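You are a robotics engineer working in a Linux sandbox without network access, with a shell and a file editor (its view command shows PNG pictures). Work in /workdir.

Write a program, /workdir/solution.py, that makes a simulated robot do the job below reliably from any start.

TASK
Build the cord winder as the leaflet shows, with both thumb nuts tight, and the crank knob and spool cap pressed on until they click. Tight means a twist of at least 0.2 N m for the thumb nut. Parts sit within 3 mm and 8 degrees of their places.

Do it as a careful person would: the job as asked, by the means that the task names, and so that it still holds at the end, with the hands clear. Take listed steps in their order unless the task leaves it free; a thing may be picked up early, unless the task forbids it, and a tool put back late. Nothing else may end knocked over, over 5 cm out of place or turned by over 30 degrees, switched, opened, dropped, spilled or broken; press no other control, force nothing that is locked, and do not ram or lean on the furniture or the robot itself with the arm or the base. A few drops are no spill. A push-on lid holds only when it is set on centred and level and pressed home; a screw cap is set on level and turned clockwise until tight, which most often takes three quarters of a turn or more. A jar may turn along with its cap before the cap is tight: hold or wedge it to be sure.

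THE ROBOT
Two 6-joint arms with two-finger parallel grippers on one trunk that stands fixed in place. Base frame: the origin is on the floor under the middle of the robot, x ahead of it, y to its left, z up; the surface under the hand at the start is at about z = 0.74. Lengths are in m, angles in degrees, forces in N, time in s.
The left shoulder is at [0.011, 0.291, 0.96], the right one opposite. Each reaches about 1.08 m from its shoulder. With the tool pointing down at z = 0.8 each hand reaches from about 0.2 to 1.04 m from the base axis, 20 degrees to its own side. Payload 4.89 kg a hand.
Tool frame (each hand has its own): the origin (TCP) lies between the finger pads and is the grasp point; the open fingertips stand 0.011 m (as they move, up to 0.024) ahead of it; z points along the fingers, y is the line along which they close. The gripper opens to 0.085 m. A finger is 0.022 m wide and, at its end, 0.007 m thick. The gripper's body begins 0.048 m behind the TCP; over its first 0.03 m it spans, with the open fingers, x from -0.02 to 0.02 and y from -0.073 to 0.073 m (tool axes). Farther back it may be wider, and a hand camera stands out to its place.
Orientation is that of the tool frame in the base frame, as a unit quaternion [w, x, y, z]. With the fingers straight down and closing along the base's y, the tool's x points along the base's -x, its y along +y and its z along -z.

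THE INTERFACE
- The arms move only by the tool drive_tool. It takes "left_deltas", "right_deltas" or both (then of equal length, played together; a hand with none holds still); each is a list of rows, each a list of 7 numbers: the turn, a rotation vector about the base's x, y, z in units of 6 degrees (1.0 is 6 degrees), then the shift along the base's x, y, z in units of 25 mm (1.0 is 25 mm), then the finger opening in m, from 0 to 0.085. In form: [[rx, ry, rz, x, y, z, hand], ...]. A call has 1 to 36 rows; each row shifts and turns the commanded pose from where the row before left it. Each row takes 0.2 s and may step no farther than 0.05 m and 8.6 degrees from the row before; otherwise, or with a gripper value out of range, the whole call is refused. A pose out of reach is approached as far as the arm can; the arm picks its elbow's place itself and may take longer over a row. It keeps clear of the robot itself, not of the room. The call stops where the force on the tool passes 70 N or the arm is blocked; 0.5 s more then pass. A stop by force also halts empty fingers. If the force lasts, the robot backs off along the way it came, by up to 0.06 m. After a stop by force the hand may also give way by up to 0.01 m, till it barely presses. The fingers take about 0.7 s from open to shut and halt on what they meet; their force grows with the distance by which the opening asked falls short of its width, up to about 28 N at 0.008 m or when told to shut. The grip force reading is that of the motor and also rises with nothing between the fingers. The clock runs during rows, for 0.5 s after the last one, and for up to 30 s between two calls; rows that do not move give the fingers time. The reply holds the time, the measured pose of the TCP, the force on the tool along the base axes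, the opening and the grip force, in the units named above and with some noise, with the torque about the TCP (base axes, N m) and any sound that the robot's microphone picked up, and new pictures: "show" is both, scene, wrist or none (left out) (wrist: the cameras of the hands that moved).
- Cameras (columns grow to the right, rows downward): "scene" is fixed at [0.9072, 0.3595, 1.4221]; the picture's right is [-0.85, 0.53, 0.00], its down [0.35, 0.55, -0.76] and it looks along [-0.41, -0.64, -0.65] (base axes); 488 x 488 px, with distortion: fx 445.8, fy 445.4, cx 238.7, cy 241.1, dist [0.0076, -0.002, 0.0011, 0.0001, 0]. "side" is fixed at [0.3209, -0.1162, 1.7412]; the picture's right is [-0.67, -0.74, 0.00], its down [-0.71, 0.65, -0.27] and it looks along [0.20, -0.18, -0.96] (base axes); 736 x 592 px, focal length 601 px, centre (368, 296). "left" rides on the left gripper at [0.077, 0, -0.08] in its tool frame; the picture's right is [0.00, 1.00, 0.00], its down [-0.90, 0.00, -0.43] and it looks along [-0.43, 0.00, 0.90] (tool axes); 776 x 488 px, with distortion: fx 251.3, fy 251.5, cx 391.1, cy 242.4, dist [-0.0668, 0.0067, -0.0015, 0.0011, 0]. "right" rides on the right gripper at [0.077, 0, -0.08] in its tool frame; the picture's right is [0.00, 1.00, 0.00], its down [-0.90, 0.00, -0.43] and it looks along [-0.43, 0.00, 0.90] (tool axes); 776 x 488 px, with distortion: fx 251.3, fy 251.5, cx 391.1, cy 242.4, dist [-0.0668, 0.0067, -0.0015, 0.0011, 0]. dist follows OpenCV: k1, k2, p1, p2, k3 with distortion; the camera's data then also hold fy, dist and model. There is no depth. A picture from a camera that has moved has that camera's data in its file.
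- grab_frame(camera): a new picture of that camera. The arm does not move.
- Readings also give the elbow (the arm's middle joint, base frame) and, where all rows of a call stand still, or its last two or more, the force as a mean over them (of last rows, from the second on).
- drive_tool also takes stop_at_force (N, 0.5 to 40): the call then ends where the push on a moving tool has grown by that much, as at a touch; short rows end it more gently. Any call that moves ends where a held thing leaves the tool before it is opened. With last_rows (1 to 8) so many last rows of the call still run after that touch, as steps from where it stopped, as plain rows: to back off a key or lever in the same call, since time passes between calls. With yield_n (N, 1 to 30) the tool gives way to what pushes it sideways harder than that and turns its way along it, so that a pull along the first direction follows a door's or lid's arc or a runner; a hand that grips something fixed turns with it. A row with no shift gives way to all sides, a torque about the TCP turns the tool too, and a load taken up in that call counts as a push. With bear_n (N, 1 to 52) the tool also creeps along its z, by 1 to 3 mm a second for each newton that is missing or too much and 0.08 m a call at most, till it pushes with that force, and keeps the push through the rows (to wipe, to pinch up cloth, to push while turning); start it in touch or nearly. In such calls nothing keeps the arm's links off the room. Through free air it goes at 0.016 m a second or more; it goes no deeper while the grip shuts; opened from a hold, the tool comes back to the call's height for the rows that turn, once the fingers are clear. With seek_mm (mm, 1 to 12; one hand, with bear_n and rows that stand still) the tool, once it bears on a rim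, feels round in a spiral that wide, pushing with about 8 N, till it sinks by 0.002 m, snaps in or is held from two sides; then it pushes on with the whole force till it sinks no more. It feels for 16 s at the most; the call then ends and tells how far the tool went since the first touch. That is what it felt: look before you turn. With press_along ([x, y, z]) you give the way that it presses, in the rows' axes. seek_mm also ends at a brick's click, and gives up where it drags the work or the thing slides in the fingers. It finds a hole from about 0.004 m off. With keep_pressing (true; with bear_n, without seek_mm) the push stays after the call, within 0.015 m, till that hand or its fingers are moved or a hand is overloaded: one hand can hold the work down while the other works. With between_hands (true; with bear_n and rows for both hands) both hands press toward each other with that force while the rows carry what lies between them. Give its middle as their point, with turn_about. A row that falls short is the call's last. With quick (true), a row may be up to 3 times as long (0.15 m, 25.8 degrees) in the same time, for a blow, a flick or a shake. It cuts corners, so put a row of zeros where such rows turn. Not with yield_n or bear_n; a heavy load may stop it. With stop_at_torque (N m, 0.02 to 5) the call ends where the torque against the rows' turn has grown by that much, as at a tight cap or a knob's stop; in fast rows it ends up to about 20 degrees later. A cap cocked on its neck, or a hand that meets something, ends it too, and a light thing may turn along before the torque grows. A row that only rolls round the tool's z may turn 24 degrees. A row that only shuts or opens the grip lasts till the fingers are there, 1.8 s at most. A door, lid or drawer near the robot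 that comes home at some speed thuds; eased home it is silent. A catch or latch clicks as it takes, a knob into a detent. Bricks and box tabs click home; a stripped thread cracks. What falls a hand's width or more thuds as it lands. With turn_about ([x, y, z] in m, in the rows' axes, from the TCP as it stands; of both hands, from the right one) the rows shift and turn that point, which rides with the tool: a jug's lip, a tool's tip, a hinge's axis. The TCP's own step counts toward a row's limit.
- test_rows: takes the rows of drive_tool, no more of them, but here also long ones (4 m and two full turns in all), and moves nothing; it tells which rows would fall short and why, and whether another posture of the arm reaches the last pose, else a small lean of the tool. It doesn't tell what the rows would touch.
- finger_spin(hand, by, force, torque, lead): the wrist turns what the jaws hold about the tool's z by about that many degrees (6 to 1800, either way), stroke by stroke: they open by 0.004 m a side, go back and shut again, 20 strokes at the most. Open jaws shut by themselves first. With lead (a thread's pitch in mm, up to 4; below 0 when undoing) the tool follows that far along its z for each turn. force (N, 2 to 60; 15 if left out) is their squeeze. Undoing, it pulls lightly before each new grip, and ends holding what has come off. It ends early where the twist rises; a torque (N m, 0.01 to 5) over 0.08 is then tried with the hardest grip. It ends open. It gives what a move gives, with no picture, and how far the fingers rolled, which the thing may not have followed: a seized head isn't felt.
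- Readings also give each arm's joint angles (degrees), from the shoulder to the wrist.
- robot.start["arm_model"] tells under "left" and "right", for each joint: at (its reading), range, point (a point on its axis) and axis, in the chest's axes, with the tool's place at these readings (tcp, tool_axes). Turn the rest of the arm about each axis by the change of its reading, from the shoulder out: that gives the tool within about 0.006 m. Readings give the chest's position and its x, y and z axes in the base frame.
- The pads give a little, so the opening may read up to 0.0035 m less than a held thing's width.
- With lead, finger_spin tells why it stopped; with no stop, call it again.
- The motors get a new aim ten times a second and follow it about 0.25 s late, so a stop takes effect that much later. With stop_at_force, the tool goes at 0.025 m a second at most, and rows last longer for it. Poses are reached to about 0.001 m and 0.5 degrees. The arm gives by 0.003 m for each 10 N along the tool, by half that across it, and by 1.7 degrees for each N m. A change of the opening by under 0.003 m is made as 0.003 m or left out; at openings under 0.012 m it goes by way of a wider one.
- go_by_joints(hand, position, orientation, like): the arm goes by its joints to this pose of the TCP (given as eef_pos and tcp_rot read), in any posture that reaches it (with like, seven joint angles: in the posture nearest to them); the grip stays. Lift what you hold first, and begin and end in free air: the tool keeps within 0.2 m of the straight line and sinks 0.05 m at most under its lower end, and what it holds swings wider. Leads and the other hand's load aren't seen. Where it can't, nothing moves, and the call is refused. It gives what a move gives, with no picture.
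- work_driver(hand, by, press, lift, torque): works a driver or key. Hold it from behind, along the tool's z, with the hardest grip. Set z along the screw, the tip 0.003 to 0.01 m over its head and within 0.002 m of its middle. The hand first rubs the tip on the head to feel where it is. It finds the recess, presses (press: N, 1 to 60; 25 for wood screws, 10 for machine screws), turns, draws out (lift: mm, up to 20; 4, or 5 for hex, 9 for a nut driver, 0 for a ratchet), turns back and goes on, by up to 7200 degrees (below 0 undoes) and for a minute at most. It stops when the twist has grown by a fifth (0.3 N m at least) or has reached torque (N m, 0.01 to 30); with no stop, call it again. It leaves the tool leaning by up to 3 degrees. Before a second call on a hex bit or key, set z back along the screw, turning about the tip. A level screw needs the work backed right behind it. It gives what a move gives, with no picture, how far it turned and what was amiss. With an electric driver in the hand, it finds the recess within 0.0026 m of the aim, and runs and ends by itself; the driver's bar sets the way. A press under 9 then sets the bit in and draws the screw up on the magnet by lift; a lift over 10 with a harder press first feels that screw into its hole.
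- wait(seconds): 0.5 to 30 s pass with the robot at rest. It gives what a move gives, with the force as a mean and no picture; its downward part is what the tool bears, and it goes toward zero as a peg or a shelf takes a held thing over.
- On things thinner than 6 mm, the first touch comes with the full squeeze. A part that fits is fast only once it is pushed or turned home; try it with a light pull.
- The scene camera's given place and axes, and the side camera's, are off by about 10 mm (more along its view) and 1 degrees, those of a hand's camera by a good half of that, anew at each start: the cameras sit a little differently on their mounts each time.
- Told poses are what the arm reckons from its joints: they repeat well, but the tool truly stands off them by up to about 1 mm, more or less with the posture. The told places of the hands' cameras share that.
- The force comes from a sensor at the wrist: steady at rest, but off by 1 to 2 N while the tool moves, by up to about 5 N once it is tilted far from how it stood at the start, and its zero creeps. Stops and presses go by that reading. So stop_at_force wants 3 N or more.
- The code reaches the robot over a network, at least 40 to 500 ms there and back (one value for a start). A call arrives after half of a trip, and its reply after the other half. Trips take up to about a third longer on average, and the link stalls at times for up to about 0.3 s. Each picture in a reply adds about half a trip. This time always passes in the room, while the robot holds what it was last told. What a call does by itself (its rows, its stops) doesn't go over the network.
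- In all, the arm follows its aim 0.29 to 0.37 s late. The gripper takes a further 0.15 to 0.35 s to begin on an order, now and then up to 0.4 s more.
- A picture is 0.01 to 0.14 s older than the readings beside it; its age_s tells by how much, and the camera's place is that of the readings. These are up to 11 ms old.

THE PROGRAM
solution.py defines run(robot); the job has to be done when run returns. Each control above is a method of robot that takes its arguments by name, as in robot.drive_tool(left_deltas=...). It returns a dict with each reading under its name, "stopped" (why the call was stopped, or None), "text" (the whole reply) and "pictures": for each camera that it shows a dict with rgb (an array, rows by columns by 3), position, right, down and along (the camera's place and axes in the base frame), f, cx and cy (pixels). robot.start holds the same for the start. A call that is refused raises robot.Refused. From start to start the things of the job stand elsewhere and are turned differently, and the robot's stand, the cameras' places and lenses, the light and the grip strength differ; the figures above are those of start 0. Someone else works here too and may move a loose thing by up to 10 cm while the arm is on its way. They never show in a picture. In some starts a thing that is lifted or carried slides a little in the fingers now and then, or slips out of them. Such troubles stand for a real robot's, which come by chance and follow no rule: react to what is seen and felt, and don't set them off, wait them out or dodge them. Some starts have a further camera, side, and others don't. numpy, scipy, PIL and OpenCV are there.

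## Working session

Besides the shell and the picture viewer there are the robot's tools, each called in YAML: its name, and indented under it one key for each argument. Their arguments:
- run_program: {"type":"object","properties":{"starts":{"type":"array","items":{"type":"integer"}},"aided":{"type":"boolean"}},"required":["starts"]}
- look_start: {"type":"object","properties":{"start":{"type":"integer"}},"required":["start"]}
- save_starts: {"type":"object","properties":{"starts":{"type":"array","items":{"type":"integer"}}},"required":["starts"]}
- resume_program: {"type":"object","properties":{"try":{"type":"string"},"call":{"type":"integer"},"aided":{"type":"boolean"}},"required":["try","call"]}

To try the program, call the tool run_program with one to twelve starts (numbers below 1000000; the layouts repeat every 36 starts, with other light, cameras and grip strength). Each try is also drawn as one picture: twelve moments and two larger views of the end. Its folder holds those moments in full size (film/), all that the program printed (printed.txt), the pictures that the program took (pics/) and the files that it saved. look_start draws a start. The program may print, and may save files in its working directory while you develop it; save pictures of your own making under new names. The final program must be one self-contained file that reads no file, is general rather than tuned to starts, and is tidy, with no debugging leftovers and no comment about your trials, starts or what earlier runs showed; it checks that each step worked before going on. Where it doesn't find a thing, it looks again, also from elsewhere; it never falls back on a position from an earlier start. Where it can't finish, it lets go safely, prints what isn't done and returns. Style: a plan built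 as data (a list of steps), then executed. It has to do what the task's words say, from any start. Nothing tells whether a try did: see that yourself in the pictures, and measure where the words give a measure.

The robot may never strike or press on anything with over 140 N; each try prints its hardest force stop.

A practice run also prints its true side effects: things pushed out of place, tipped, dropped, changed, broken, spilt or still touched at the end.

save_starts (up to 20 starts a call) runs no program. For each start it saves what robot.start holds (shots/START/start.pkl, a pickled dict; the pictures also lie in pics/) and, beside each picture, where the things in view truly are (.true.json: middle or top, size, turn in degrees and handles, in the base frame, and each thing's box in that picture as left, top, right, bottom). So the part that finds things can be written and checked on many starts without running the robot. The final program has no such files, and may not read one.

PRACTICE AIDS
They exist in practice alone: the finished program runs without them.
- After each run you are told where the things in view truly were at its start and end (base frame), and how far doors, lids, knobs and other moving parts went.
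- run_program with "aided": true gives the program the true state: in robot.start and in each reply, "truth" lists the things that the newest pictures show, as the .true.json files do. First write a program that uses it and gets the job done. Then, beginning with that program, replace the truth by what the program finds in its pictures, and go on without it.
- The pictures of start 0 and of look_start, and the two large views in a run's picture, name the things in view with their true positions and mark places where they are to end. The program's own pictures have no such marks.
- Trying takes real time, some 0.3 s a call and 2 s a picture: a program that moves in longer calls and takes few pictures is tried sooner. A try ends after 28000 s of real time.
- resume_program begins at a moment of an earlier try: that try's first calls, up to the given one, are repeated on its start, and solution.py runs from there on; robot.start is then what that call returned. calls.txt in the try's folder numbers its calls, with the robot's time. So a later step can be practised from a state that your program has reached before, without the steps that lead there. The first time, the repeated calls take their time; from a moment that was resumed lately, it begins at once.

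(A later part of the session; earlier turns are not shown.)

```bash
cd /workdir && sed -n 520,960p solution.py
```

```text
def borne_out(thing, views, blockers, detail):
    """The length (pixels) of a thing's edges that the pictures bear out, and the length that they should show."""
    matches = matched(views, thing, 2, blockers, detail)
    return np.array([sum((edges.length * edges.clarity / (1 + (edges.gap / 0.9) ** 4)).sum() for edges in matches),
                     sum(edges.length.sum() for edges in matches)])


def agreement(thing, views, blockers=(), detail=OUTLINE, riders=()):
    """The share of the edges of a thing and its riders that the pictures bear out."""
    borne, total = sum(borne_out(each, views, blockers, detail) for each in (thing, *riders))
    return borne / max(total, 30)


def try_out(thing, frames, views, blockers, spreads=NEAR_BY, reaches=NARROW, riders=()):
    """Fits a thing from each of these poses, keeps the fit that the pictures bear out best, and tells how well."""
    seats, outcomes = {each: inverse(thing.frame) @ each.frame for each in (thing, *riders)}, []

    def put(frame):
        for each, seat in seats.items():
            each.frame = frame @ seat

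    for frame in frames:
        put(frame)
        fit(thing, views, blockers, spreads, reaches, riders)
        outcomes.append((agreement(thing, views, blockers, CREASES, riders), thing.frame))
    share, frame = likeliest(outcomes)
    put(frame)
    return share


def spun(frame, turns):
    return [frame @ pose(yaw=turn) for turn in turns]


def shifted(frame, way, lengths_mm):
    return [pose(way * length * MM) @ frame for length in lengths_mm]


def calibrate(things, views, reaches):
    """Fits the cameras' mounts together with the places of things that stand on the table."""
    mounts = list({id(view.mount): view.mount for view in views}.values())
    spreads = np.concatenate([MOUNT_SPREAD] * len(mounts) + [ON_TABLE] * len(things))
    for reach in reaches:
        rows, matches = [], []
        for number, thing in enumerate(things, len(mounts)):
            for edges in matched(views, thing, reach, things):
                row = np.zeros((len(edges.points), len(spreads) // 6, 6))
                row[:, number] = edges.slopes(pose(thing.frame[:3, 3]))
                row[:, mounts.index(edges.view.mount)] = -edges.slopes(edges.view.camera)
                rows.append(row.reshape(len(row), -1))
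                matches.append(edges)
        if not matches:
            return
        offset = np.concatenate([mount.step for mount in mounts] + [np.zeros(6 * len(things))])
        steps = robust_step(np.vstack(rows), matches, reach, offset, spreads).reshape(-1, 6)
        for mount, step in zip(mounts, steps):
            mount.step = mount.step + step
        for thing, step in zip(things, steps[len(mounts):]):
            thing.frame = nudged(thing.frame, step)
    for mount in mounts:
        mount.doubt = 1.5 * MM


# ---------------------------------------------------------------- finding things

CELL = 4 * MM
PAINT_OF = {"base": "green", "leaflet": "white", "bridge": "white", "large gear": "white", "idler gear": "yellow",
            "thumb nut": "yellow", "spindle gear": "orange", "crank": "black", "spool cap": "black",
            "crank knob": "red", "spool": "blue", "cord guide": "grey"}
COARSE_TURNS = {"base": range(0, 180, 5), "leaflet": range(-130, -49, 5), "bridge": range(0, 180, 4),
                "crank": range(0, 360, 15)}
ROUGH_TURNS = {"cord guide": range(0, 180, 30)}
FINE_TURNS = {"base": (0, 180), "bridge": (0, 180), "large gear": range(0, 180, 2), "idler gear": range(0, 18, 2),
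              "spindle gear": range(0, 60, 3), "spool": range(0, 60, 4)}


class Grid:
    """A grid of cells over the table."""

    def __init__(self, corner, counts):
        self.corner, self.counts = np.array(corner), np.array(counts)

    def place(self, cells):
        return self.corner + (np.asarray(cells) + 0.5) * CELL

    def distances(self, spot):
        return np.linalg.norm(self.place(np.moveaxis(np.indices(self.counts), 0, -1)) - spot[:2], axis=2)

    def cells(self, points, split=1):
        """The indices of the cells under these points, in a grid that is split times finer."""
        return tuple(np.clip((points[:, :2] - self.corner) * (split / CELL), 0, self.counts * split - 1).astype(int).T)

    def paint_maps(self, views, paint, heights, blockers=()):
        """For each view and height: how well it sees each cell, and how likely the paint lies in that line of sight."""
        knots = self.place(np.moveaxis(np.indices(self.counts // 4), 0, -1) * 4 + 1.5)
        for view in views:
            layer, weights, paints = np.dstack([view.clear(blockers), view.painted(paint)]), [], []
            for height in heights:
                points = np.dstack([knots, np.full(knots.shape[:2], TABLE + height)])
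                nearness = 0.1 / ((points - view.camera[:3, 3]) ** 2).sum(2)
                maps = cv2.resize(np.dstack([view.project(points), nearness]), tuple(self.counts[::-1]))
                sampled = view.sample(maps[..., :2], layer)
                weights.append(sampled[..., 0] * maps[..., 2])
                paints.append(sampled[..., 1])
            yield np.float32(weights), np.float32(paints)


WORK_AREA = Grid((0.26, -0.9), (240, 340))


@functools.cache
def stencil(kind):
    """Level cuts through a thing: their heights, and weights that count its inside for it and its surround against."""
    shape = SHAPES[kind]
    half = int((np.linalg.norm(shape.corners[:, :2], axis=1).max() + 12 * MM) / CELL)
    cells = (np.moveaxis(np.indices((2 * half + 1,) * 2), 0, -1).reshape(-1, 2) - half) * CELL
    levels = np.arange(1 * MM, 7 * MM if kind == "leaflet" else shape.corners[:, 2].max(), 2 * MM)
    distance = np.array([shape.distance(np.c_[cells, np.full(len(cells), level)]) for level in levels])
    heights, distance = levels[2::4], np.minimum.accumulate(distance[::-1])[::-1][2::4]
    inside, around = distance < 0, (distance > 3 * MM) & (distance < 10 * MM)
    if kind == "leaflet":
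        inside, around = inside & (cells[:, 1] < -60 * MM), around & (cells[:, 1] < -60 * MM)
    kept = inside.sum(1) > 0.1 * inside.sum(1).max()
    weights = inside[kept] / inside[kept].sum() - 0.7 * around[kept] / around[kept].sum()
    return heights[kept], np.float32(weights).reshape(-1, 2 * half + 1, 2 * half + 1)


def candidates(kind, views, blockers, most=14):
    """The poses at which the pictures best show the paint of such a thing in its shape, with their scores."""
    heights, cuts = stencil(kind)
    seen, painted = 0.05, 0
    for weights, paints in WORK_AREA.paint_maps(views, PAINT_OF[kind], heights, blockers):
        seen, painted = seen + weights, painted + weights * paints
    turns, half = COARSE_TURNS.get(kind, [0]), cuts.shape[1] // 2
    scores = np.array([sum(cv2.filter2D(layer, -1, cv2.warpAffine(cut, turning, cut.shape), borderType=0)
                           for layer, cut in zip(painted / seen, cuts))
                       for turning in (cv2.getRotationMatrix2D((half, half), turn, 1) for turn in turns)])
    best, found = scores.max(0), []
    while len(found) < most and best.max() > 0.15:
        row, column = np.unravel_index(best.argmax(), best.shape)
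        frame = pose((*WORK_AREA.place((row, column)), TABLE), turns[scores[:, row, column].argmax()])
        found.append((Thing(kind, frame), float(best[row, column])))
        cv2.circle(best, (int(column), int(row)), max(half - 1, 6), 0, -1)
    return found


def nearest(views, thing, count=4):
    showing = [view for view in views if view.shows(apply(thing.frame, thing.shape.points[::25])).mean() > 0.4]
    return sorted(showing, key=lambda view: np.linalg.norm(view.camera[:3, 3] - thing.middle))[:count]


def overlaps(thing, other):
    return other.shape.distance(apply(inverse(other.frame) @ thing.frame, [(0, 0, 5 * MM)]))[0] < 3 * MM


def find(kind, views, known):
    """The likeliest thing of this kind that stands on the table and is none of the known things, or None."""
    best, best_merit = None, 0.03
    for thing, score in candidates(kind, views, [other for other in known if other.kind == "leaflet"]):
        if score < best_merit or any(overlaps(thing, other) for other in known):
            continue
        near = nearest(views, thing)
        try_out(thing, spun(thing.frame, ROUGH_TURNS.get(kind, [0])), near, known, ON_TABLE, WIDE)
        merit = score * agreement(thing, near, known) ** 2
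        if merit > best_merit:
            best, best_merit = thing, merit
    if best and kind in ("base", "bridge"):
        find_turn(best, nearest(views, best), known)
    return best


def find_turn(thing, views, known):
    """Finds which way round a plate lies, or how teeth and flats stand."""
    try_out(thing, spun(thing.frame, FINE_TURNS.get(thing.kind, [0])), views, known, reaches=())


def clutter_map(views, known):
    """The cells of the work area in which no view shows bare table and no known thing stands."""
    bare = np.max([(weights[0] > 0.1) * paints[0] for weights, paints in WORK_AREA.paint_maps(views, "wood", [0])], 0)
    taken = np.zeros(bare.shape, bool)
    for thing in known:
        taken[WORK_AREA.cells(apply(thing.frame, thing.shape.skin))] = True
    strange = ndimage.binary_opening((bare < 0.85) & ~ndimage.binary_dilation(taken, iterations=4), np.ones((3, 3)))
    return strange | ndimage.binary_closing(strange, np.ones((9, 9)))


# ---------------------------------------------------------------- finding a part however it lies

LOOKALIKES = [{"white", "grey"}, {"yellow", "orange"}, {"orange", "red"}]
SAME_BOTH_WAYS_UP = ("bridge", "idler gear", "spool")


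def lookalikes(kind, things):
    """The things whose paint may be taken for this kind's; the leaflet shows all paints."""
    alike = [{PAINT_OF[kind]}, *LOOKALIKES]
    return [thing for thing in things if {PAINT_OF[kind], PAINT_OF[thing.kind]} in alike or thing.kind == "leaflet"]


def lumps(kind, views, known, favour, most):
    """Where the pictures show a lump of this kind's paint that is none of the known things, the likeliest first."""
    heights, seen, painted = np.arange(6, 100, 6) * MM, 0, 0
    for weights, paints in WORK_AREA.paint_maps(views, PAINT_OF[kind], heights, lookalikes(kind, known)):
        seen, painted = seen + (weights > 0.05), painted + (weights > 0.05) * paints
    size = min(0.5 * SHAPES[kind].radius, 15 * MM) / CELL
    filled = ndimage.gaussian_filter((painted / np.maximum(seen, 3)) ** 3, (0.7, size, size))
    filled *= 1 - 5 * heights[:, None, None]
    best, found = filled.max(0) * (filled.max(0) > 0.05) * favour, []
    while len(found) < most and best.max() > 0:
        row, column = np.unravel_index(best.argmax(), best.shape)
        found.append(np.r_[WORK_AREA.place((row, column)), TABLE + heights[filled[:, row, column].argmax()]])
        cv2.circle(best, (int(column), int(row)), int(SHAPES[kind].radius / CELL + 5), 0, -1)
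    return found


def paint_share(thing, views, blockers):
    """The share of a thing's skin that the pictures show, and show in its paint."""
    skin, paint = apply(thing.frame, thing.shape.skin), PAINT_OF[thing.kind]
    return np.mean([view.shows(skin, blockers) * view.sample([view.project(skin)], view.painted(paint))
                    for view in views])


class Cutout:
    """A plane through a spot, square to a view's line of sight. Its cells hold votes for a paint and for edges."""

    def __init__(self, view, kind, spot, leeway, known):
        self.eye, radius = view.camera[:3, 3], SHAPES[kind].radius
        sight, depth, cell = unit(spot - self.eye), np.linalg.norm(spot - self.eye), min(radius / 16, 3 * MM)
        right = unit(np.cross(view.camera[:3, 1], sight))
        frame = pose(self.eye, axes=np.c_[right, np.cross(sight, right), sight])
        self.back, self.scale, self.cell = inverse(frame), depth / cell, cell
        self.half, self.rim = int(1.4 * radius / cell), int(1.8 * leeway / cell) + 1
        span = np.arange(-self.half - self.rim, self.half + self.rim + 1) * cell
        points = apply(frame, np.stack(np.meshgrid(span, span, depth), axis=-1).reshape(-1, 3))
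        pixels = view.project(points)
        shown = (view.shows(points, [thing for thing in known if thing.kind != "base"])
                 & view.shows(view.on_plane(pixels, TABLE), lookalikes(kind, known))).reshape(len(span), -1, 1)
        split = np.ceil(self.scale ** -1 * view.matrix[0, 0])
        pixels = cv2.resize(pixels.reshape(len(span), -1, 2), None, fx=split, fy=split)
        down, across = np.gradient(view.sample(pixels), axis=(0, 1))
        edges = ((across + 1j * down) ** 2).sum(2) / ((across ** 2 + down ** 2).sum(2) + 6 ** 2)
        votes = np.dstack([view.sample(pixels, view.painted(PAINT_OF[kind])) - 0.35, -edges.real, -edges.imag])
        votes = np.float32(votes * [1, 1.5 * split, 1.5 * split])
        votes = cv2.resize(votes, shown.shape[:2], interpolation=cv2.INTER_AREA)
        self.votes = cv2.GaussianBlur(votes * shown, (0, 0), 0.7)

    def cells(self, points):
        local = apply(self.back, points)
        return local[:, :2] / local[:, 2:] * self.scale

    def tally(self, thing, places):
        """The votes that a thing at the spot gathers when it is moved to each of the places."""
        shape, (area, edges) = thing.shape, (np.zeros((2 * self.half + 1,) * 2, kind) for kind in (np.uint8, complex))
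        for solid in shape.bulk[0]:
            corners = np.int32((self.cells(apply(thing.frame, solid)) + self.half) * 16)
            cv2.fillConvexPoly(area, cv2.convexHull(corners), 1, shift=4)
        index = shape.seen_from(apply(inverse(thing.frame), self.eye), GLINTS)
        starts, ends = (self.cells(apply(thing.frame, shape.points[index] + shape.tangents[index] * along))
                        for along in (0, shape.stretch[index, None]))
        strokes = (ends - starts) @ (1, 1j)
        columns, rows = np.int32(starts + self.half + 0.5).clip(0, 2 * self.half).T
        np.add.at(edges, (rows, columns), strokes ** 2 / (np.abs(strokes) + 1e-9))
        votes = cv2.matchTemplate(self.votes, np.float32(np.dstack([area, edges.real, edges.imag])), cv2.TM_CCORR)
        columns, rows = np.int32(self.cells(places) + self.rim + 0.5).clip(0, 2 * self.rim).T
        return votes[rows, columns]


def likely_poses(kind, views, spot, known, most=10):
    """Parts of this kind near a spot, each turned differently, that gather the most votes in all views."""
    chance, centre = np.random.default_rng(0), SHAPES[kind].bulk[1]
    trials = [Thing(kind, pose(axes=axes)) for axes in Rotation.random(300, chance).as_matrix()]
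    trials += [trial.settled() for trial in trials]
    leeway = 14 * MM + 0.5 * SHAPES[kind].radius
    for scatter in np.radians((12, 6, 3)):
        cutouts = [Cutout(view, kind, spot, leeway, known) for view in views]
        places = spot + np.moveaxis(np.indices((17,) * 3) - 8, 0, -1).reshape(-1, 3) * leeway / 8
        merits, best = {}, []
        for trial in trials:
            trial.frame = pose(spot, axes=trial.frame[:3, :3]) @ pose(-centre)
            votes = sum(cutout.tally(trial, places) for cutout in cutouts)
            votes[places[:, 2] - spot[2] + trial.foot < TABLE - 3 * MM] = -np.inf
            trial.frame, merits[trial] = pose(places[votes.argmax()] - spot) @ trial.frame, votes.max()
        for trial in sorted(trials, key=merits.get, reverse=True):
            axes = [2] + [0] * (kind in COARSE_TURNS)
            if len(best) < most and all(np.abs(trial.frame - other.frame)[:3, axes].max() > 0.3 for other in best):
                best.append(trial)
        spot, leeway = best[0].centre, 0.6 * leeway
        trials = best + [trial.turned(turn) for trial in best for turn in chance.normal(0, scatter, (20, 3))]
    return best


def find_anyhow(kind, views, spot, known):
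    """The part of this kind near a spot that the pictures bear out best, however it lies."""
    def best_of(trials):
        trials += [trial.settled() for trial in trials]
        for trial in trials:
            fit(trial, views, known, spread((6, 6, 0.3), (1, 1, 12)), (6, 4))
            fit(trial, views, known, ANYHOW, (4, 2.5, 1.5, 1.5))
        return max(trials, key=lambda trial: borne_out(trial, views, known, GLINTS) @ (1 + 0.1 * trial.at_rest(), -0.2))

    best = best_of(likely_poses(kind, views, spot, known))
    quarters = [axis * turn for axis in best.frame.T[:3, :3] for turn in np.radians((90, 180, 270))]
    best = best_of([best] + [best.turned(turn) for turn in quarters])
    if kind in SAME_BOTH_WAYS_UP and lean_of(best.frame) > 90:
        best.frame = best.frame @ pose(2 * best.shape.middle, axes=np.diag([1.0, -1, -1]))
    find_turn(best, views, known)
    fit(best, views, known, ANYHOW, (2, 1.5, 1.5))
    if best.at_rest():
        best = best.settled()
        fit(best, views, known)
    return best


# ---------------------------------------------------------------- the arms

FINGERS_DOWN = np.diag([-1.0, 1, -1])
WIDE_OPEN = 0.085
UPPER_ARM, FOREARM, WRIST_ASIDE, WRIST_LINK, WRIST_TO_TOOL = 0.425, 0.392, 0.1333, 0.0997, 0.242
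STRIDE, LADEN_STRIDE, SWING, MOST_ROWS = 0.045, 0.016, 8.3, 36  # m, m and degrees a row; rows a call


class Setback(Exception):
    """Something went wrong that another attempt may mend."""


def tool_pose(place, yaw, lean=(0, 0, 0)):
    """The tool pointing down, turned by yaw (0: camera towards the robot), then leant by a rotation vector."""
    return pose(place, axes=Rotation.from_rotvec(lean, degrees=True).as_matrix() @ pose(yaw=yaw)[:3, :3] @ FINGERS_DOWN)


def yaw_and_lean(tool):
    upright = pose(axes=tool[:3, :3] @ FINGERS_DOWN)
    lean = unit(np.cross(UP, upright[:3, 2])) * lean_of(upright)
    return yaw_of(nudged(upright, np.r_[0, 0, 0, -np.radians(lean)])), lean


class Hand:
    """One arm: its readings, the pose it was last told to take, and what it holds."""

    def __init__(self, robot, name):
        self.robot, self.name, self.reply = robot, name, robot.start
        self.side = 1 if name == "left" else -1
        self.pivot = np.array([0.06, 0.42 * self.side, 0.96])
        self.mount = Mount()
        self.opening = WIDE_OPEN
        self.aim, self.free_moves = self.frame, 1
        self.load, self.hold, self.grasp, self.likeness = None, None, None, 0
        self.clicked = False

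    def read(self, key):
        return np.array(self.reply[f"{self.name}_{key}"], float)

    @property
    def frame(self):
        w, x, y, z = self.read("tcp_rot")
        return pose(self.read("eef_pos"), axes=Rotation.from_quat([x, y, z, w]).as_matrix())

    def azimuth(self, tool):
        """The heading of the plane in which the arm folds when the tool is at this pose."""
        wrist = apply(tool, (0, 0, -WRIST_TO_TOOL)) - self.pivot
        offset = np.arcsin(min(1.0, WRIST_ASIDE / np.hypot(*wrist[:2])))
        return np.degrees(np.arctan2(wrist[1], wrist[0]) + self.side * offset)

    def fold(self, tool):
        """How much farther the arm could stretch from this pose, and points along its wrist and forearm."""
        azimuth, wrist = self.azimuth(tool), apply(tool, (0, 0, -WRIST_TO_TOOL))
        ahead, across = heading(azimuth), heading(azimuth + 90)
        joint = wrist + WRIST_LINK * unit(np.cross(across, tool[:3, 2]))
        reach = np.array([(joint - self.pivot) @ ahead, joint[2] - self.pivot[2]])
        span = np.linalg.norm(reach)
        bend = np.arccos(np.clip((span ** 2 + UPPER_ARM ** 2 - FOREARM ** 2) / (2 * UPPER_ARM * span), -1, 1))
        rise = np.arctan2(*reach[::-1]) + bend
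        elbow = self.pivot + UPPER_ARM * (np.cos(rise) * ahead + np.sin(rise) * UP)
        forearm = np.linspace(self.pivot + reach[0] * ahead + reach[1] * UP, elbow, 7)
        return UPPER_ARM + FOREARM - span, np.vstack([wrist, joint, (joint + forearm[0]) / 2, forearm])

    def reaches(self, tool, spare=2 * MM):
        return spare < self.fold(tool)[0] < 0.61

    def roll(self, tool):
        """The wrist's roll at this pose, from the middle of its range."""
        return wrap(yaw_and_lean(tool)[0] - self.azimuth(tool))

    def between(self, start, end, stride=STRIDE, swing=SWING):
        """Evenly spaced poses after start up to end, along which the wrist stays inside its range."""
        ends = np.array([np.r_[tool[:3, 3], self.azimuth(tool) + self.roll(tool), yaw_and_lean(tool)[1]]
                         for tool in (start, end)])
        way = ends[1] - ends[0]
        count = int(np.ceil(max(np.linalg.norm(way[:3]) / stride, (abs(way[3]) + np.linalg.norm(way[4:])) / swing, 1)))
        return [tool_pose(at[:3], at[3], at[4:]) for at in np.linspace(*ends, count + 1)[1:]]

    def take(self, reply, free=False):
        """Notes a reply. After a touch the aim is where the tool got; in free air it is the mean of such readings."""
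        self.reply = reply
        self.clicked |= bool(re.search("heard:.*(snap|click)", reply["text"]))
        self.free_moves = self.free_moves + 1 if free else 1
        frame = self.frame
        miss = np.r_[frame[:3, 3] - self.aim[:3, 3], cv2.Rodrigues(frame[:3, :3] @ self.aim[:3, :3].T)[0].ravel()]
        self.aim = nudged(self.aim, miss / (min(self.free_moves, 4) if np.abs(miss[:3]).max() < 1.5 * MM else 1))
        if self.load:
            self.load.frame = frame @ self.hold
        return reply

    def send(self, rows, **options):
        try:
            return self.robot.drive_tool(**{f"{self.name}_deltas": rows}, **options)
        except self.robot.Refused as refusal:
            raise Setback(f"a move was refused ({refusal})") from refusal

    def drive(self, frames, **options):
        """Takes the tool through these poses, a row each, and tells why it stopped short, if it did."""
        for first in range(0, len(frames), MOST_ROWS):
            rows, aim = [], self.aim
            for frame in frames[first:first + MOST_ROWS]:
                turn = Rotation.from_matrix(frame[:3, :3] @ aim[:3, :3].T).as_rotvec(degrees=True)
                rows.append([*map(float, np.r_[turn / 6, (frame[:3, 3] - aim[:3, 3]) / 0.025, self.opening])])
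                aim = frame
            last = first + MOST_ROWS >= len(frames)
            given = {key: value for key, value in options.items() if last or key != "show"}
            reply, self.aim = self.send(rows, **given), aim
            touched = reply["stopped"] or "bear_n" in options or "yield_n" in options
            if last or touched:
                self.take(reply, free=not touched)
            if reply["stopped"]:
                return reply["stopped"]
        return None

    def go(self, *waypoints, stride=None, swing=SWING, rest=1, **options):
        frames, stride = [self.aim], stride or (LADEN_STRIDE if self.load else STRIDE)
        for waypoint in waypoints:
            frames += self.between(frames[-1], waypoint, stride, swing)
        return self.drive(frames[1:] + frames[-1:] * rest, **options)

    def settle(self, tool):
        """Goes to a pose near by, and once more if it came off it."""
        self.go(tool)
        if np.linalg.norm((self.frame - tool)[:3, 3]) > 0.8 * MM:
            self.go(tool)

    def feel_down(self, depth, force=4, stride=2 * MM):
        """Goes straight down until it meets something, and tells whether it did."""
```

```bash
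cd /workdir && sed -n 960,1400p solution.py
```

```text
        """Goes straight down until it meets something, and tells whether it did."""
        return bool(self.go(raised(self.aim, -depth), stride=stride, stop_at_force=force))

    def roll_by(self, *strokes, **options):
        """Rolls the upright tool briskly; each stroke is a turn and the opening kept during it."""
        rows = []
        for turn, opening in strokes:
            count = max(1, int(np.ceil(abs(turn) / 23)))
            rows += [[0, 0, float(turn) / count / 6, 0, 0, 0, opening]] * count
            self.aim, self.opening = nudged(self.aim, np.radians([0, 0, 0, 0, 0, turn])), opening
        reply = self.send(rows, **options)
        return self.take(reply, free=not reply["stopped"])["stopped"]

    def set_fingers(self, opening, **options):
        self.opening = min(opening, WIDE_OPEN)
        self.drive([self.aim] * 2, **options)

    def view(self):
        return View(self.reply["pictures"][self.name], self.mount, float(self.read("width")))

    def look(self, *waypoints):
        """Goes by the waypoints, if any, and takes a picture once the arm is at rest."""
        if self.go(*waypoints, rest=2, show="wrist"):
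            self.go(rest=2, show="wrist")
        return self.view()


# ---------------------------------------------------------------- grasps and free space

CLUTTER_HEIGHT = 0.085
SAFE_HEIGHT = TABLE + CLUTTER_HEIGHT + 8 * MM
FINGER_ROOM, RELEASE_ROOM = 24 * MM, 10 * MM
LEANS = (-40, -30, -20, -10, 0, 10, 20, 30, 40, 45, 50)


class Grip(NamedTuple):
    """Where the pads may bear on a part: the width between them, and a stretch of an axis (all in mm)."""
    width: float
    low: float
    high: float
    turns: tuple = range(0, 360, 10)    # the tool's turns about the axis
    axis: np.ndarray = pose()           # the frame, in the part's own, whose z is that axis


# A part is built in with its first grip; the others serve to move it or to stand it up.
GRIPS = {
    "base": [Grip(17.6, 15, 27, axis=pose((x * MM, 0, 0))) for x in STUDS],
    "large gear": [Grip(17.6, 11.8, 22.5), Grip(55.2, 1.8, 10)],
    "spindle gear": [Grip(16, 11.8, 22.5), Grip(27.2, 1.8, 10)],
    "idler gear": [Grip(43.2, 1.8, 10, range(9, 360, 18))],
    "bridge": [Grip(31.7, 1.8, 10, (0, 180)),
               Grip(10, -14, 14, (0, 180), nudged(pose(), (0, 0, 5 * MM, np.pi / 2, 0, 0)))],
    "thumb nut": [Grip(25.4, 3, 14)],
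    "crank": [Grip(23.8, 2, 14, (0, 180)), Grip(56.8, 2, 14, (90, 270), pose((16.5 * MM, 0, 0)))],
    "crank knob": [Grip(18.6, 7, 24)],
    "spool": [Grip(45.8, 1.2, 3), Grip(45.8, 37.1, 40.2)],
    "spool cap": [Grip(23.7, 3, 11.8)],
    "cord guide": [Grip(23.9, 5, 22, (0, 180)), Grip(18, 5, 22, (90, 270))],
}


class Grasp(NamedTuple):
    """The tool's pose in a part's frame and the width between the pads. A grasp for building has no drawback."""
    tool: np.ndarray
    width: float
    drawback: float = 0
    room: float = FINGER_ROOM

    @property
    def opening(self):
        return min(self.width + self.room, WIDE_OPEN)


@functools.cache
def upright_grasps(kind):
    grip = GRIPS[kind][0]
    place = (grip.low * MM + fingertip(grip.width * MM)) * UP
    return [Grasp(grip.axis @ tool_pose(place, turn), grip.width * MM) for turn in grip.turns]


def way_up(axis):
    """The way up, in the tool's frame, that comes nearest to a held part's axis and keeps the gripper off the table."""
    lean = np.clip(np.arctan2(axis[0], abs(axis[1]) - axis[2]), *np.radians((LEANS[0], LEANS[-1])))
    side = np.clip(axis[1], -0.6, 0.6)
    return np.array([np.sin(lean), side / np.sqrt(1 - side ** 2), -np.cos(lean)]) * np.sqrt(1 - side ** 2)


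def pinch(part, grip, axes):
    """The grasp with these tool axes that holds a part best as it lies and lets it be stood up best, or None."""
    tips = np.array([(x, 0, z) for x in np.arange(-10, 11, 2.5) for z in (0, 2, 4, 6, 9, 12)]) * MM
    line = apply(part.frame @ grip.axis, np.linspace(grip.low, grip.high, 12)[:, None] * MM * UP)
    middle, half, axis = line.mean(0), grip.width / 2 * MM, part.frame[:3, 2] @ axes
    line, body = ((points - middle) @ axes for points in (line, apply(part.frame, part.shape.skin)))

    def clearance(up):
        return tips @ up - np.abs(up[:2]) @ (11 * MM, half + 18 * MM) - (body @ up).min() - 1.5 * MM

    def between_pads(points, across, along):
        offsets = points - tips[:, None]
        return (np.abs(offsets[..., 0]) < across * MM) & (offsets[..., 2] < along * MM)

    near = body[(np.abs(body[:, 0]) < 30 * MM) & (np.abs(body[:, 1]) < half + 30 * MM)]
    blocked = (between_pads(near[np.abs(near[:, 1]) > half + 1.2 * MM], 12.5, 1.2).any(1)
               | (near[:, 2].min() - tips[:, 2] < -68 * MM) | (clearance(axes[2]) < 0))
    covered = between_pads(line, 9, -1.5).mean(1) * max(1, (grip.high - grip.low) / 7)
    up = way_up(axis)
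    costs = (12 * np.maximum(0, 1 - covered) + np.maximum(0, -clearance(up)) / (2 * MM)
             + (np.abs(tips[:, 0]) - np.minimum(tips[:, 2], 6 * MM)) / (10 * MM))
    costs[blocked | (covered < 0.3)] = np.inf
    if costs.min() == np.inf:
        return None
    lean, lean_after, left_over = np.degrees(np.arccos(np.clip((-axes[2, 2], -up[2], up @ axis), -1, 1)))
    tool = pose(middle, axes=axes) @ pose(tips[costs.argmin()] - fingertip(2 * half) * UP)
    return Grasp(inverse(part.frame) @ tool, 2 * half, 10 + costs.min() + (lean + lean_after) / 12 + left_over / 3)


def pinches(part):
    """The grasps of a part as it lies, with the tool leaning about the line along which it closes."""
    for grip in GRIPS[part.kind]:
        for turn in grip.turns:
            closing = (part.frame @ grip.axis)[:3, :3] @ heading(turn + 90)
            down = unit(closing[2] * closing - UP)
            for lean in LEANS if abs(closing[2]) < 0.6 else ():
                leaning = Rotation.from_euler("y", lean, degrees=True).as_matrix()
                grasp = pinch(part, grip, np.c_[np.cross(closing, down), closing, down] @ leaning)
                if grasp:
                    yield grasp


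class Terrain:
    """The height of all that stands on the table; what is not known by name counts as high as a carton."""

    def __init__(self, things, clutter):
        known = np.full(WORK_AREA.counts * 2, TABLE, np.float32)
        for thing in things:
            points = apply(thing.frame, thing.shape.skin)
            np.maximum.at(known, WORK_AREA.cells(points, 2), np.float32(points[:, 2]))
        cluttered = np.float32(TABLE + CLUTTER_HEIGHT * clutter.repeat(2, 0).repeat(2, 1))
        self.heights = {(0, False): known, (0, True): np.maximum(known, cluttered)}

    def grown(self, margin, wary):
        """The greatest height within the margin of each cell; only the wary count the clutter."""
        if (margin, wary) not in self.heights:
            size = 2 * round(2 * margin / CELL) + 1
            form = cv2.getStructuringElement(cv2.MORPH_ELLIPSE if size < 30 else cv2.MORPH_RECT, (size, size))
            self.heights[margin, wary] = cv2.dilate(self.heights[0, wary], form)
        return self.heights[margin, wary]

    def room(self, points, margin, wary=True):
        """How far each point lies above what stands within the margin of it."""
        return points[:, 2] - self.grown(margin, wary)[WORK_AREA.cells(points, 2)]

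    def crowding(self, points, margins=(4 * MM, 10 * MM, 16 * MM, 24 * MM)):
        """Grows with the number of points that come near something."""
        cells = WORK_AREA.cells(points, 2)
        return sum(np.log1p((points[:, 2] < self.grown(margin, True)[cells]).sum()) * weight
                   for margin, weight in zip(margins, (3, 1.5, 0.7, 0.3)))

    def hazard(self, hand, tool, opening, headroom=0.1):
        """A measure of the risk in bringing the tool straight down to this pose; infinite if it cannot be done."""
        slack, arm = hand.fold(tool)
        roll = abs(hand.roll(tool))
        if roll > 164 or not hand.reaches(tool, 4 * MM) or not hand.reaches(raised(tool, headroom)):
            return np.inf
        points = apply(tool, gripper(round(opening / MM)).skin[::2])
        if self.room(points, 2 * MM, False).min() < 0 or self.room(arm, 50 * MM, False).min() < 55 * MM:
            return np.inf
        return (self.crowding(points) + 5 * (self.room(arm, 60 * MM).min() < 70 * MM)
                + max(0, 25 - slack / MM) / 6 + (roll / 150) ** 2)

    def lift(self, hand, tool, margin):
        """How far the tool must rise to pass over all within the margin; an empty hand clears unseen clutter too."""
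        body = apply(tool, gripper(round(hand.opening / MM)).skin[::3])
        if hand.load:
            body = np.vstack([body, apply(tool @ hand.hold, hand.load.shape.skin)])
        room = min(self.room(body, margin).min(), self.room(hand.fold(tool)[1], 50 * MM + margin / 2).min() - 55 * MM)
        if hand.load:
            return max(0, 0.75 * margin - room)
        return max(0, 2 * margin - room, SAFE_HEIGHT - body[:, 2].min())

    def way_by(self, hand, via, goal, margin):
        """The share of a way over a point between that lies out of reach, its greatest height, and its waypoints."""
        first = [hand.aim] + hand.between(hand.aim, via, 20 * MM)
        steps = first + hand.between(via, goal, 20 * MM)
        heights = [tool[2, 3] + self.lift(hand, tool, margin) for tool in steps]
        hull = ConvexHull([*enumerate(heights), (0, 0), (len(steps) - 1, 0)])
        peaks = sorted(index for index in hull.vertices if index < len(steps))
        heights = np.interp(range(len(steps)), peaks, np.take(heights, peaks))
        steps = [raised(tool, height - tool[2, 3]) for tool, height in zip(steps, heights)]
        waypoints = [steps[index] for index in sorted({*peaks, len(first) - 1})]
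        return np.mean([not hand.reaches(tool) for tool in steps]), heights.max(), waypoints

    def route(self, hand, goal):
        """The waypoints of the lowest safe way to a point straight above the goal, closer by things if reach asks."""
        straight, routes = [hand.aim] + hand.between(hand.aim, goal, 20 * MM), []
        for margin in (20 * MM, 12 * MM, 6 * MM, 2 * MM):
            for inward in (0, 0.06, 0.12, 0.2) if len(straight) > 4 else (0,):
                via = pose((-inward, 0, 0)) @ straight[len(straight) // 2]
                beyond, height, waypoints = self.way_by(hand, via, goal, margin)
                routes.append(((beyond, height + 0.3 * inward), waypoints))
            if cheapest(routes)[0][0] == 0:
                break
        return cheapest(routes)[1]


# ---------------------------------------------------------------- knowing, fetching and setting down

# The poses from which each hand looks over the table: x, y, yaw and pitch.
LOOKOUTS = {
    "left": [(0.52, 0.06, -35, 0), (0.78, 0.08, 0, 8), (0.74, 0.22, 45, 0)],
    "right": [(0.52, -0.58, 0, 0), (0.72, -0.68, -45, 0), (0.86, -0.52, 0, 8), (0.84, -0.22, 0, 8),
              (0.70, -0.12, 60, 0), (0.52, -0.24, 0, 0), (0.69, -0.36, 0, 0)],
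}
LOOKOUT_HEIGHT = 1.05
STOCK = ["leaflet", "base", "bridge", "large gear", "idler gear", "spool", "spindle gear", "crank", "spool cap",
         "crank knob", "cord guide", "thumb nut", "thumb nut"]
CONVINCING, LIKELY, PLAUSIBLE = 0.42, 0.32, 0.25  # shares of a thing's edges that pictures bear out


class Bench:
    """The two hands and what they know of the table."""

    def __init__(self, robot):
        self.left, self.right = Hand(robot, "left"), Hand(robot, "right")
        self.things, self.built, self.surveyed, self.missed_grasps = [], [], [], []
        self.hopes = np.ones(WORK_AREA.counts)  # lower where the part that is lost has been sought in vain
        self.clutter = np.zeros(WORK_AREA.counts, bool)

    def named(self, kind):
        return next((thing for thing in self.things if thing.kind == kind), None)

    def besides(self, *parts):
        return [thing for thing in self.things if thing not in parts]

    def terrain(self, *without):
        return Terrain(self.besides(self.left.load, self.right.load, *without), self.clutter)

    def park(self, hand):
        goal = tool_pose((0.36, 0.52 * hand.side, LOOKOUT_HEIGHT), 0)
        if np.linalg.norm((hand.aim - goal)[:3, 3]) > 0.02:
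            hand.go(*self.terrain().route(hand, goal), goal)

    def travel(self, hand, goal):
        """Takes the hand to the goal over all that stands in the way, and returns the picture from there."""
        self.park(self.left if hand is self.right else self.right)
        depth = SAFE_HEIGHT - apply(goal, gripper(round(hand.opening / MM)).corners)[:, 2].min()
        for _ in range(2):
            way = self.terrain().route(hand, goal)
            if hand.load or depth < 0:
                hand.look(*way, goal)
            elif not hand.go(*way, raised(goal, depth)):
                self.sink(hand, goal)
            self.check_hold(hand)
            if np.linalg.norm((hand.frame - goal)[:3, 3]) < 6 * MM:
                return hand.view()
        raise Setback(f"the {hand.name} hand did not get where it was sent")

    def sink(self, hand, goal):
        """Lets the empty hand down by feel and takes a picture; what it meets counts as clutter from then on."""
        if hand.go(goal, stride=4 * MM, rest=2, stop_at_force=6, show="wrist"):
            self.clutter |= WORK_AREA.distances(goal[:3, 3]) < 0.06
            raise Setback(f"the {hand.name} hand met something on its way down")

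    def check_hold(self, hand):
        """Makes sure by the fingers' opening that the held part has not fallen, or sunk to hang by a thinner end."""
        part, width = hand.load, float(hand.read("width"))
        if part and width < hand.grasp.width - 5 * MM:
            if width > 3 * MM:
                hand.grasp = hand.grasp._replace(width=width, room=hand.grasp.opening - width)
                hand.hold = raised(hand.hold, 1.5 * part.shape.radius)
            else:
                hand.load, part.frame = None, part.settled().frame
            part.known = LOST
            raise Setback(f"the {part.kind} slipped from the fingers")

    def overview(self):
        views = []
        for hand, other in ((self.left, self.right), (self.right, self.left)):
            self.park(other)
            hand.go(raised(hand.aim, LOOKOUT_HEIGHT - hand.aim[2, 3]))
            hand.opening = WIDE_OPEN
            views += [hand.look(tool_pose((x, y, LOOKOUT_HEIGHT), yaw, -pitch * heading(yaw + 90)))
                      for x, y, yaw, pitch in LOOKOUTS[hand.name]]
        return views

    def take_stock(self, views, kinds):
        """Finds those of these things that are not yet known."""
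        for number, kind in enumerate(kinds):
            if sum(thing.kind == kind for thing in self.things) <= kinds[:number].count(kind):
                thing = find(kind, views, self.things)
                self.things += [thing] if thing else []

    def survey(self):
        """Looks over the whole table; before building begins, it learns from what it finds how the cameras sit."""
        views = self.overview()
        if not self.built:
            self.surveyed = views
            for kinds, reaches in ((["base"], (12, 8, 5, 3)), (STOCK[:6], (10, 7, 4, 2.5)), (STOCK, (5, 3, 2, 1.5))):
                self.things = []
                self.take_stock(views, kinds)
                calibrate(self.besides(self.named("leaflet")), views, reaches)
            self.things = []
        self.take_stock(views, STOCK)
        self.clutter = clutter_map(views, self.things)

    def viewpoint(self, hand, spot, roll, height, back):
        """A safe pose from which to look at a spot: the tool stands back from it, and this high at the least."""
        terrain, azimuth, options = self.terrain(), hand.azimuth(tool_pose(spot, 0)), []
        for inward in np.arange(-0.1, 0.4, 0.02):
            place = np.r_[spot[:2], TABLE + height] - back * heading(azimuth + roll) - inward * heading(azimuth)
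            tool = tool_pose(place, azimuth + roll)
            lift = max(0, 25 * MM - terrain.room(apply(tool, gripper(85).skin[::3]), 20 * MM).min(),
                       80 * MM - terrain.room(hand.fold(tool)[1], 60 * MM).min())
            in_reach = all(hand.reaches(raised(tool, rise)) for rise in (lift, terrain.lift(hand, tool, 20 * MM)))
            options.append((abs(inward) + lift + (not in_reach), raised(tool, lift)))
        return cheapest(options)[1]

    def look_round(self, spot, height=0.23, back=0.0, hand=None):
        """Pictures of a spot from three sides."""
        right, left = (np.hypot(*(spot - each.pivot)[:2]) for each in (self.right, self.left))
        hand = hand or (self.right if right < max(0.9, left) else self.left)
        hand.opening = WIDE_OPEN
        rolls = np.array([110, 0, -110]) * (1 if hand.roll(hand.aim) > 0 else -1)
        return [self.travel(hand, self.viewpoint(hand, spot, roll, height, back)) for roll in rolls]

    def examine(self, part, spot):
        """Takes close pictures of a spot and fits the part's like to them, however it lies; tells how well, and it."""
        last, part.frame, others, fits = part.frame, pose(spot), self.besides(part), []
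        try:
            views = self.look_round(spot, 0.04 + part.shape.radius + spot[2] - TABLE, 0.04)
        finally:
            part.frame = last
        for place in lumps(part.kind, views, others, WORK_AREA.distances(spot) < 0.03, 1) + [spot]:
            found = find_anyhow(part.kind, views, place, others)
            fits.append((agreement(found, views, others) * min(1, 2 * paint_share(found, views, others)), found))
            if fits[-1][0] > CONVINCING:
                break
        return likeliest(fits)

    def suspects(self, part):
        """Spots where a lost part may be, with their chances: round where it was last known, then all over."""
        others, cluttered = self.besides(part), ndimage.binary_dilation(self.clutter, iterations=2)
        chances = (1 - 0.8 * cluttered) / (1 + 25 * WORK_AREA.distances(part.centre) ** 2)
        favour = chances * self.hopes
        for look in (lambda: self.look_round(part.centre), self.overview):
            views = look()
            standing = find(part.kind, views, others)
            for spot in lumps(part.kind, views, others, favour, 4) + ([standing.centre] if standing else []):
                cell, near = WORK_AREA.cells(spot[None]), WORK_AREA.distances(spot) < 0.025
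                if favour[cell].item():
                    favour[near], self.hopes[near] = 0, 0.1 * self.hopes[near]
                    yield spot, chances[cell].item()

    def hunt(self, part):
        """Finds a lost part. In an unlikely place it has to fit better, as other things look much like it."""
        fits = []
        for spot, chance in self.suspects(part):
            share, found = self.examine(part, spot)
            merit = share * chance ** 0.2
            if merit > (LIKELY if np.linalg.norm(found.centre - part.centre) > 10 * MM else CONVINCING):
                break
            fits.append((merit, found))
        else:
            merit, found = likeliest(fits)
        if merit < PLAUSIBLE:
            raise Setback(f"the {part.kind} is not to be found")
        part.frame, part.known, self.hopes = found.frame, CLOSELY, np.ones(WORK_AREA.counts)

    def loose(self, kind):
        """The loose part of this kind to take next: one that is lost or has fallen, or else the nearest."""
        def spares():
            return [thing for thing in self.besides(*self.built) if thing.kind == kind]

        if not spares():
            self.survey()
        if not spares():
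            self.things.append(Thing(kind, pose((*WORK_AREA.place(WORK_AREA.counts / 2), TABLE)), LOST))
        part = min(spares(), key=lambda thing: (thing.stands(), np.linalg.norm(thing.middle - self.right.pivot)))
        if part.known == LOST:
            self.hunt(part)
        return part

    def recognise(self, part, view):
        """Fits a part to a close picture, and finds it lost if it is not there."""
        rough = part.known == ROUGHLY
        if rough:
            try_out(part, spun(part.frame, ROUGH_TURNS.get(part.kind, [0])), [view], self.things, ON_TABLE, WIDE)
            find_turn(part, [view], self.things)
        frames = [pose((x * MM, y * MM, 0)) @ part.frame for x in (0, -1.5, 1.5) for y in (0, -1.5, 1.5)]
        try_out(part, frames, [view], self.things)
        there = agreement(part, [view], self.things) > (CONVINCING if rough else PLAUSIBLE)
        part.known = CLOSELY if there else LOST
        if not there:
            raise Setback(f"the {part.kind} is not where it was")

    def choose_grasp(self, part, onward):
        """The safest hand and grasp; onward rates what is to follow a grasp."""
        terrain, surroundings = self.terrain(), self.terrain(part)

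        def rated(hand, grasp):
            tool = part.frame @ grasp.tool
            cost = terrain.hazard(hand, tool, grasp.opening) + abs(hand.roll(tool) - hand.roll(hand.aim)) / 120
            if cost == np.inf or grasp.drawback and surroundings.hazard(hand, tool, grasp.width) == np.inf:
                return np.inf, hand, grasp
            blind = surroundings.room(apply(tool, np.linspace(0, CAMERA_IN_TOOL[:3, 3], 8)), 2 * MM, False).min() < 0
            misses = sum(np.linalg.norm(apply(tool - missed, gripper(0).corners), axis=1).mean() < 0.04
                         for missed in self.missed_grasps)
            return cost + grasp.drawback + onward(grasp) + 10 * (misses + blind), hand, grasp

        options = [rated(self.right, grasp) for grasp in upright_grasps(part.kind) if part.stands()]
        for room, fair in ((FINGER_ROOM, 12), (RELEASE_ROOM, 45)):
            if cheapest(options)[0] > fair:
                options += [rated(hand, grasp._replace(room=room, drawback=grasp.drawback + 2 * (hand is self.left)))
                            for grasp in pinches(part) for hand in (self.right, self.left)]
        if cheapest(options)[0] == np.inf:
            self.drag_clear(part)
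            raise Setback(f"the fingers could not get round the {part.kind}")
        return cheapest(options)[1:]

    def touches(self, hand, part):
        """Poses in which the shut fingertips bear on a part, each with its drawback; those that lean reach farther."""
        itself, corners = Terrain([part], self.clutter), apply(part.frame, part.shape.corners)
        nearest = corners[np.hypot(*(corners - hand.pivot).T[:2]).argmin()]
        hinge, tips = unit(np.cross(part.centre - hand.pivot, UP)), gripper(0).skin[gripper(0).skin[:, 2] > 0]
        for share, lean, yaw in itertools.product((0, 0.4, 0.8), (0, 30, 45, 55), range(0, 360, 15)):
            tool = tool_pose(part.centre + share * (nearest - part.centre), yaw, lean * hinge)
            turned = tips @ tool[:3, :3].T
            tool = pose(-turned[turned[:, 2] < turned[:, 2].min() + MM].mean(0)) @ tool
            yield 10 * share + lean / 6, raised(tool, -itself.room(apply(tool, tips), 2 * MM, False).min())

    def drag_clear(self, part):
        """Draws a part into the open with the shut fingertips bearing on it."""
        terrain, skin, part.known = self.terrain(part), apply(raised(part.frame, MM), part.shape.skin), LOST
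        _, way = cheapest((sum(terrain.crowding(skin + share * way) for share in (0.25, 0.5, 1)) + 30 * way[0], way)
                          for way in (0.04 * heading(angle) for angle in range(0, 360, 15)))
        ends = [pose(share * way - 5 * MM * UP) for share in (0, 1)]
        cost, hand, tool = cheapest((drawback + sum(terrain.hazard(hand, end @ tool, 0) for end in ends), hand, tool)
                                    for hand in (self.right, self.left) for drawback, tool in self.touches(hand, part))
        if cost < np.inf:
            hand.set_fingers(0)
            self.travel(hand, raised(tool, 0.02))
```

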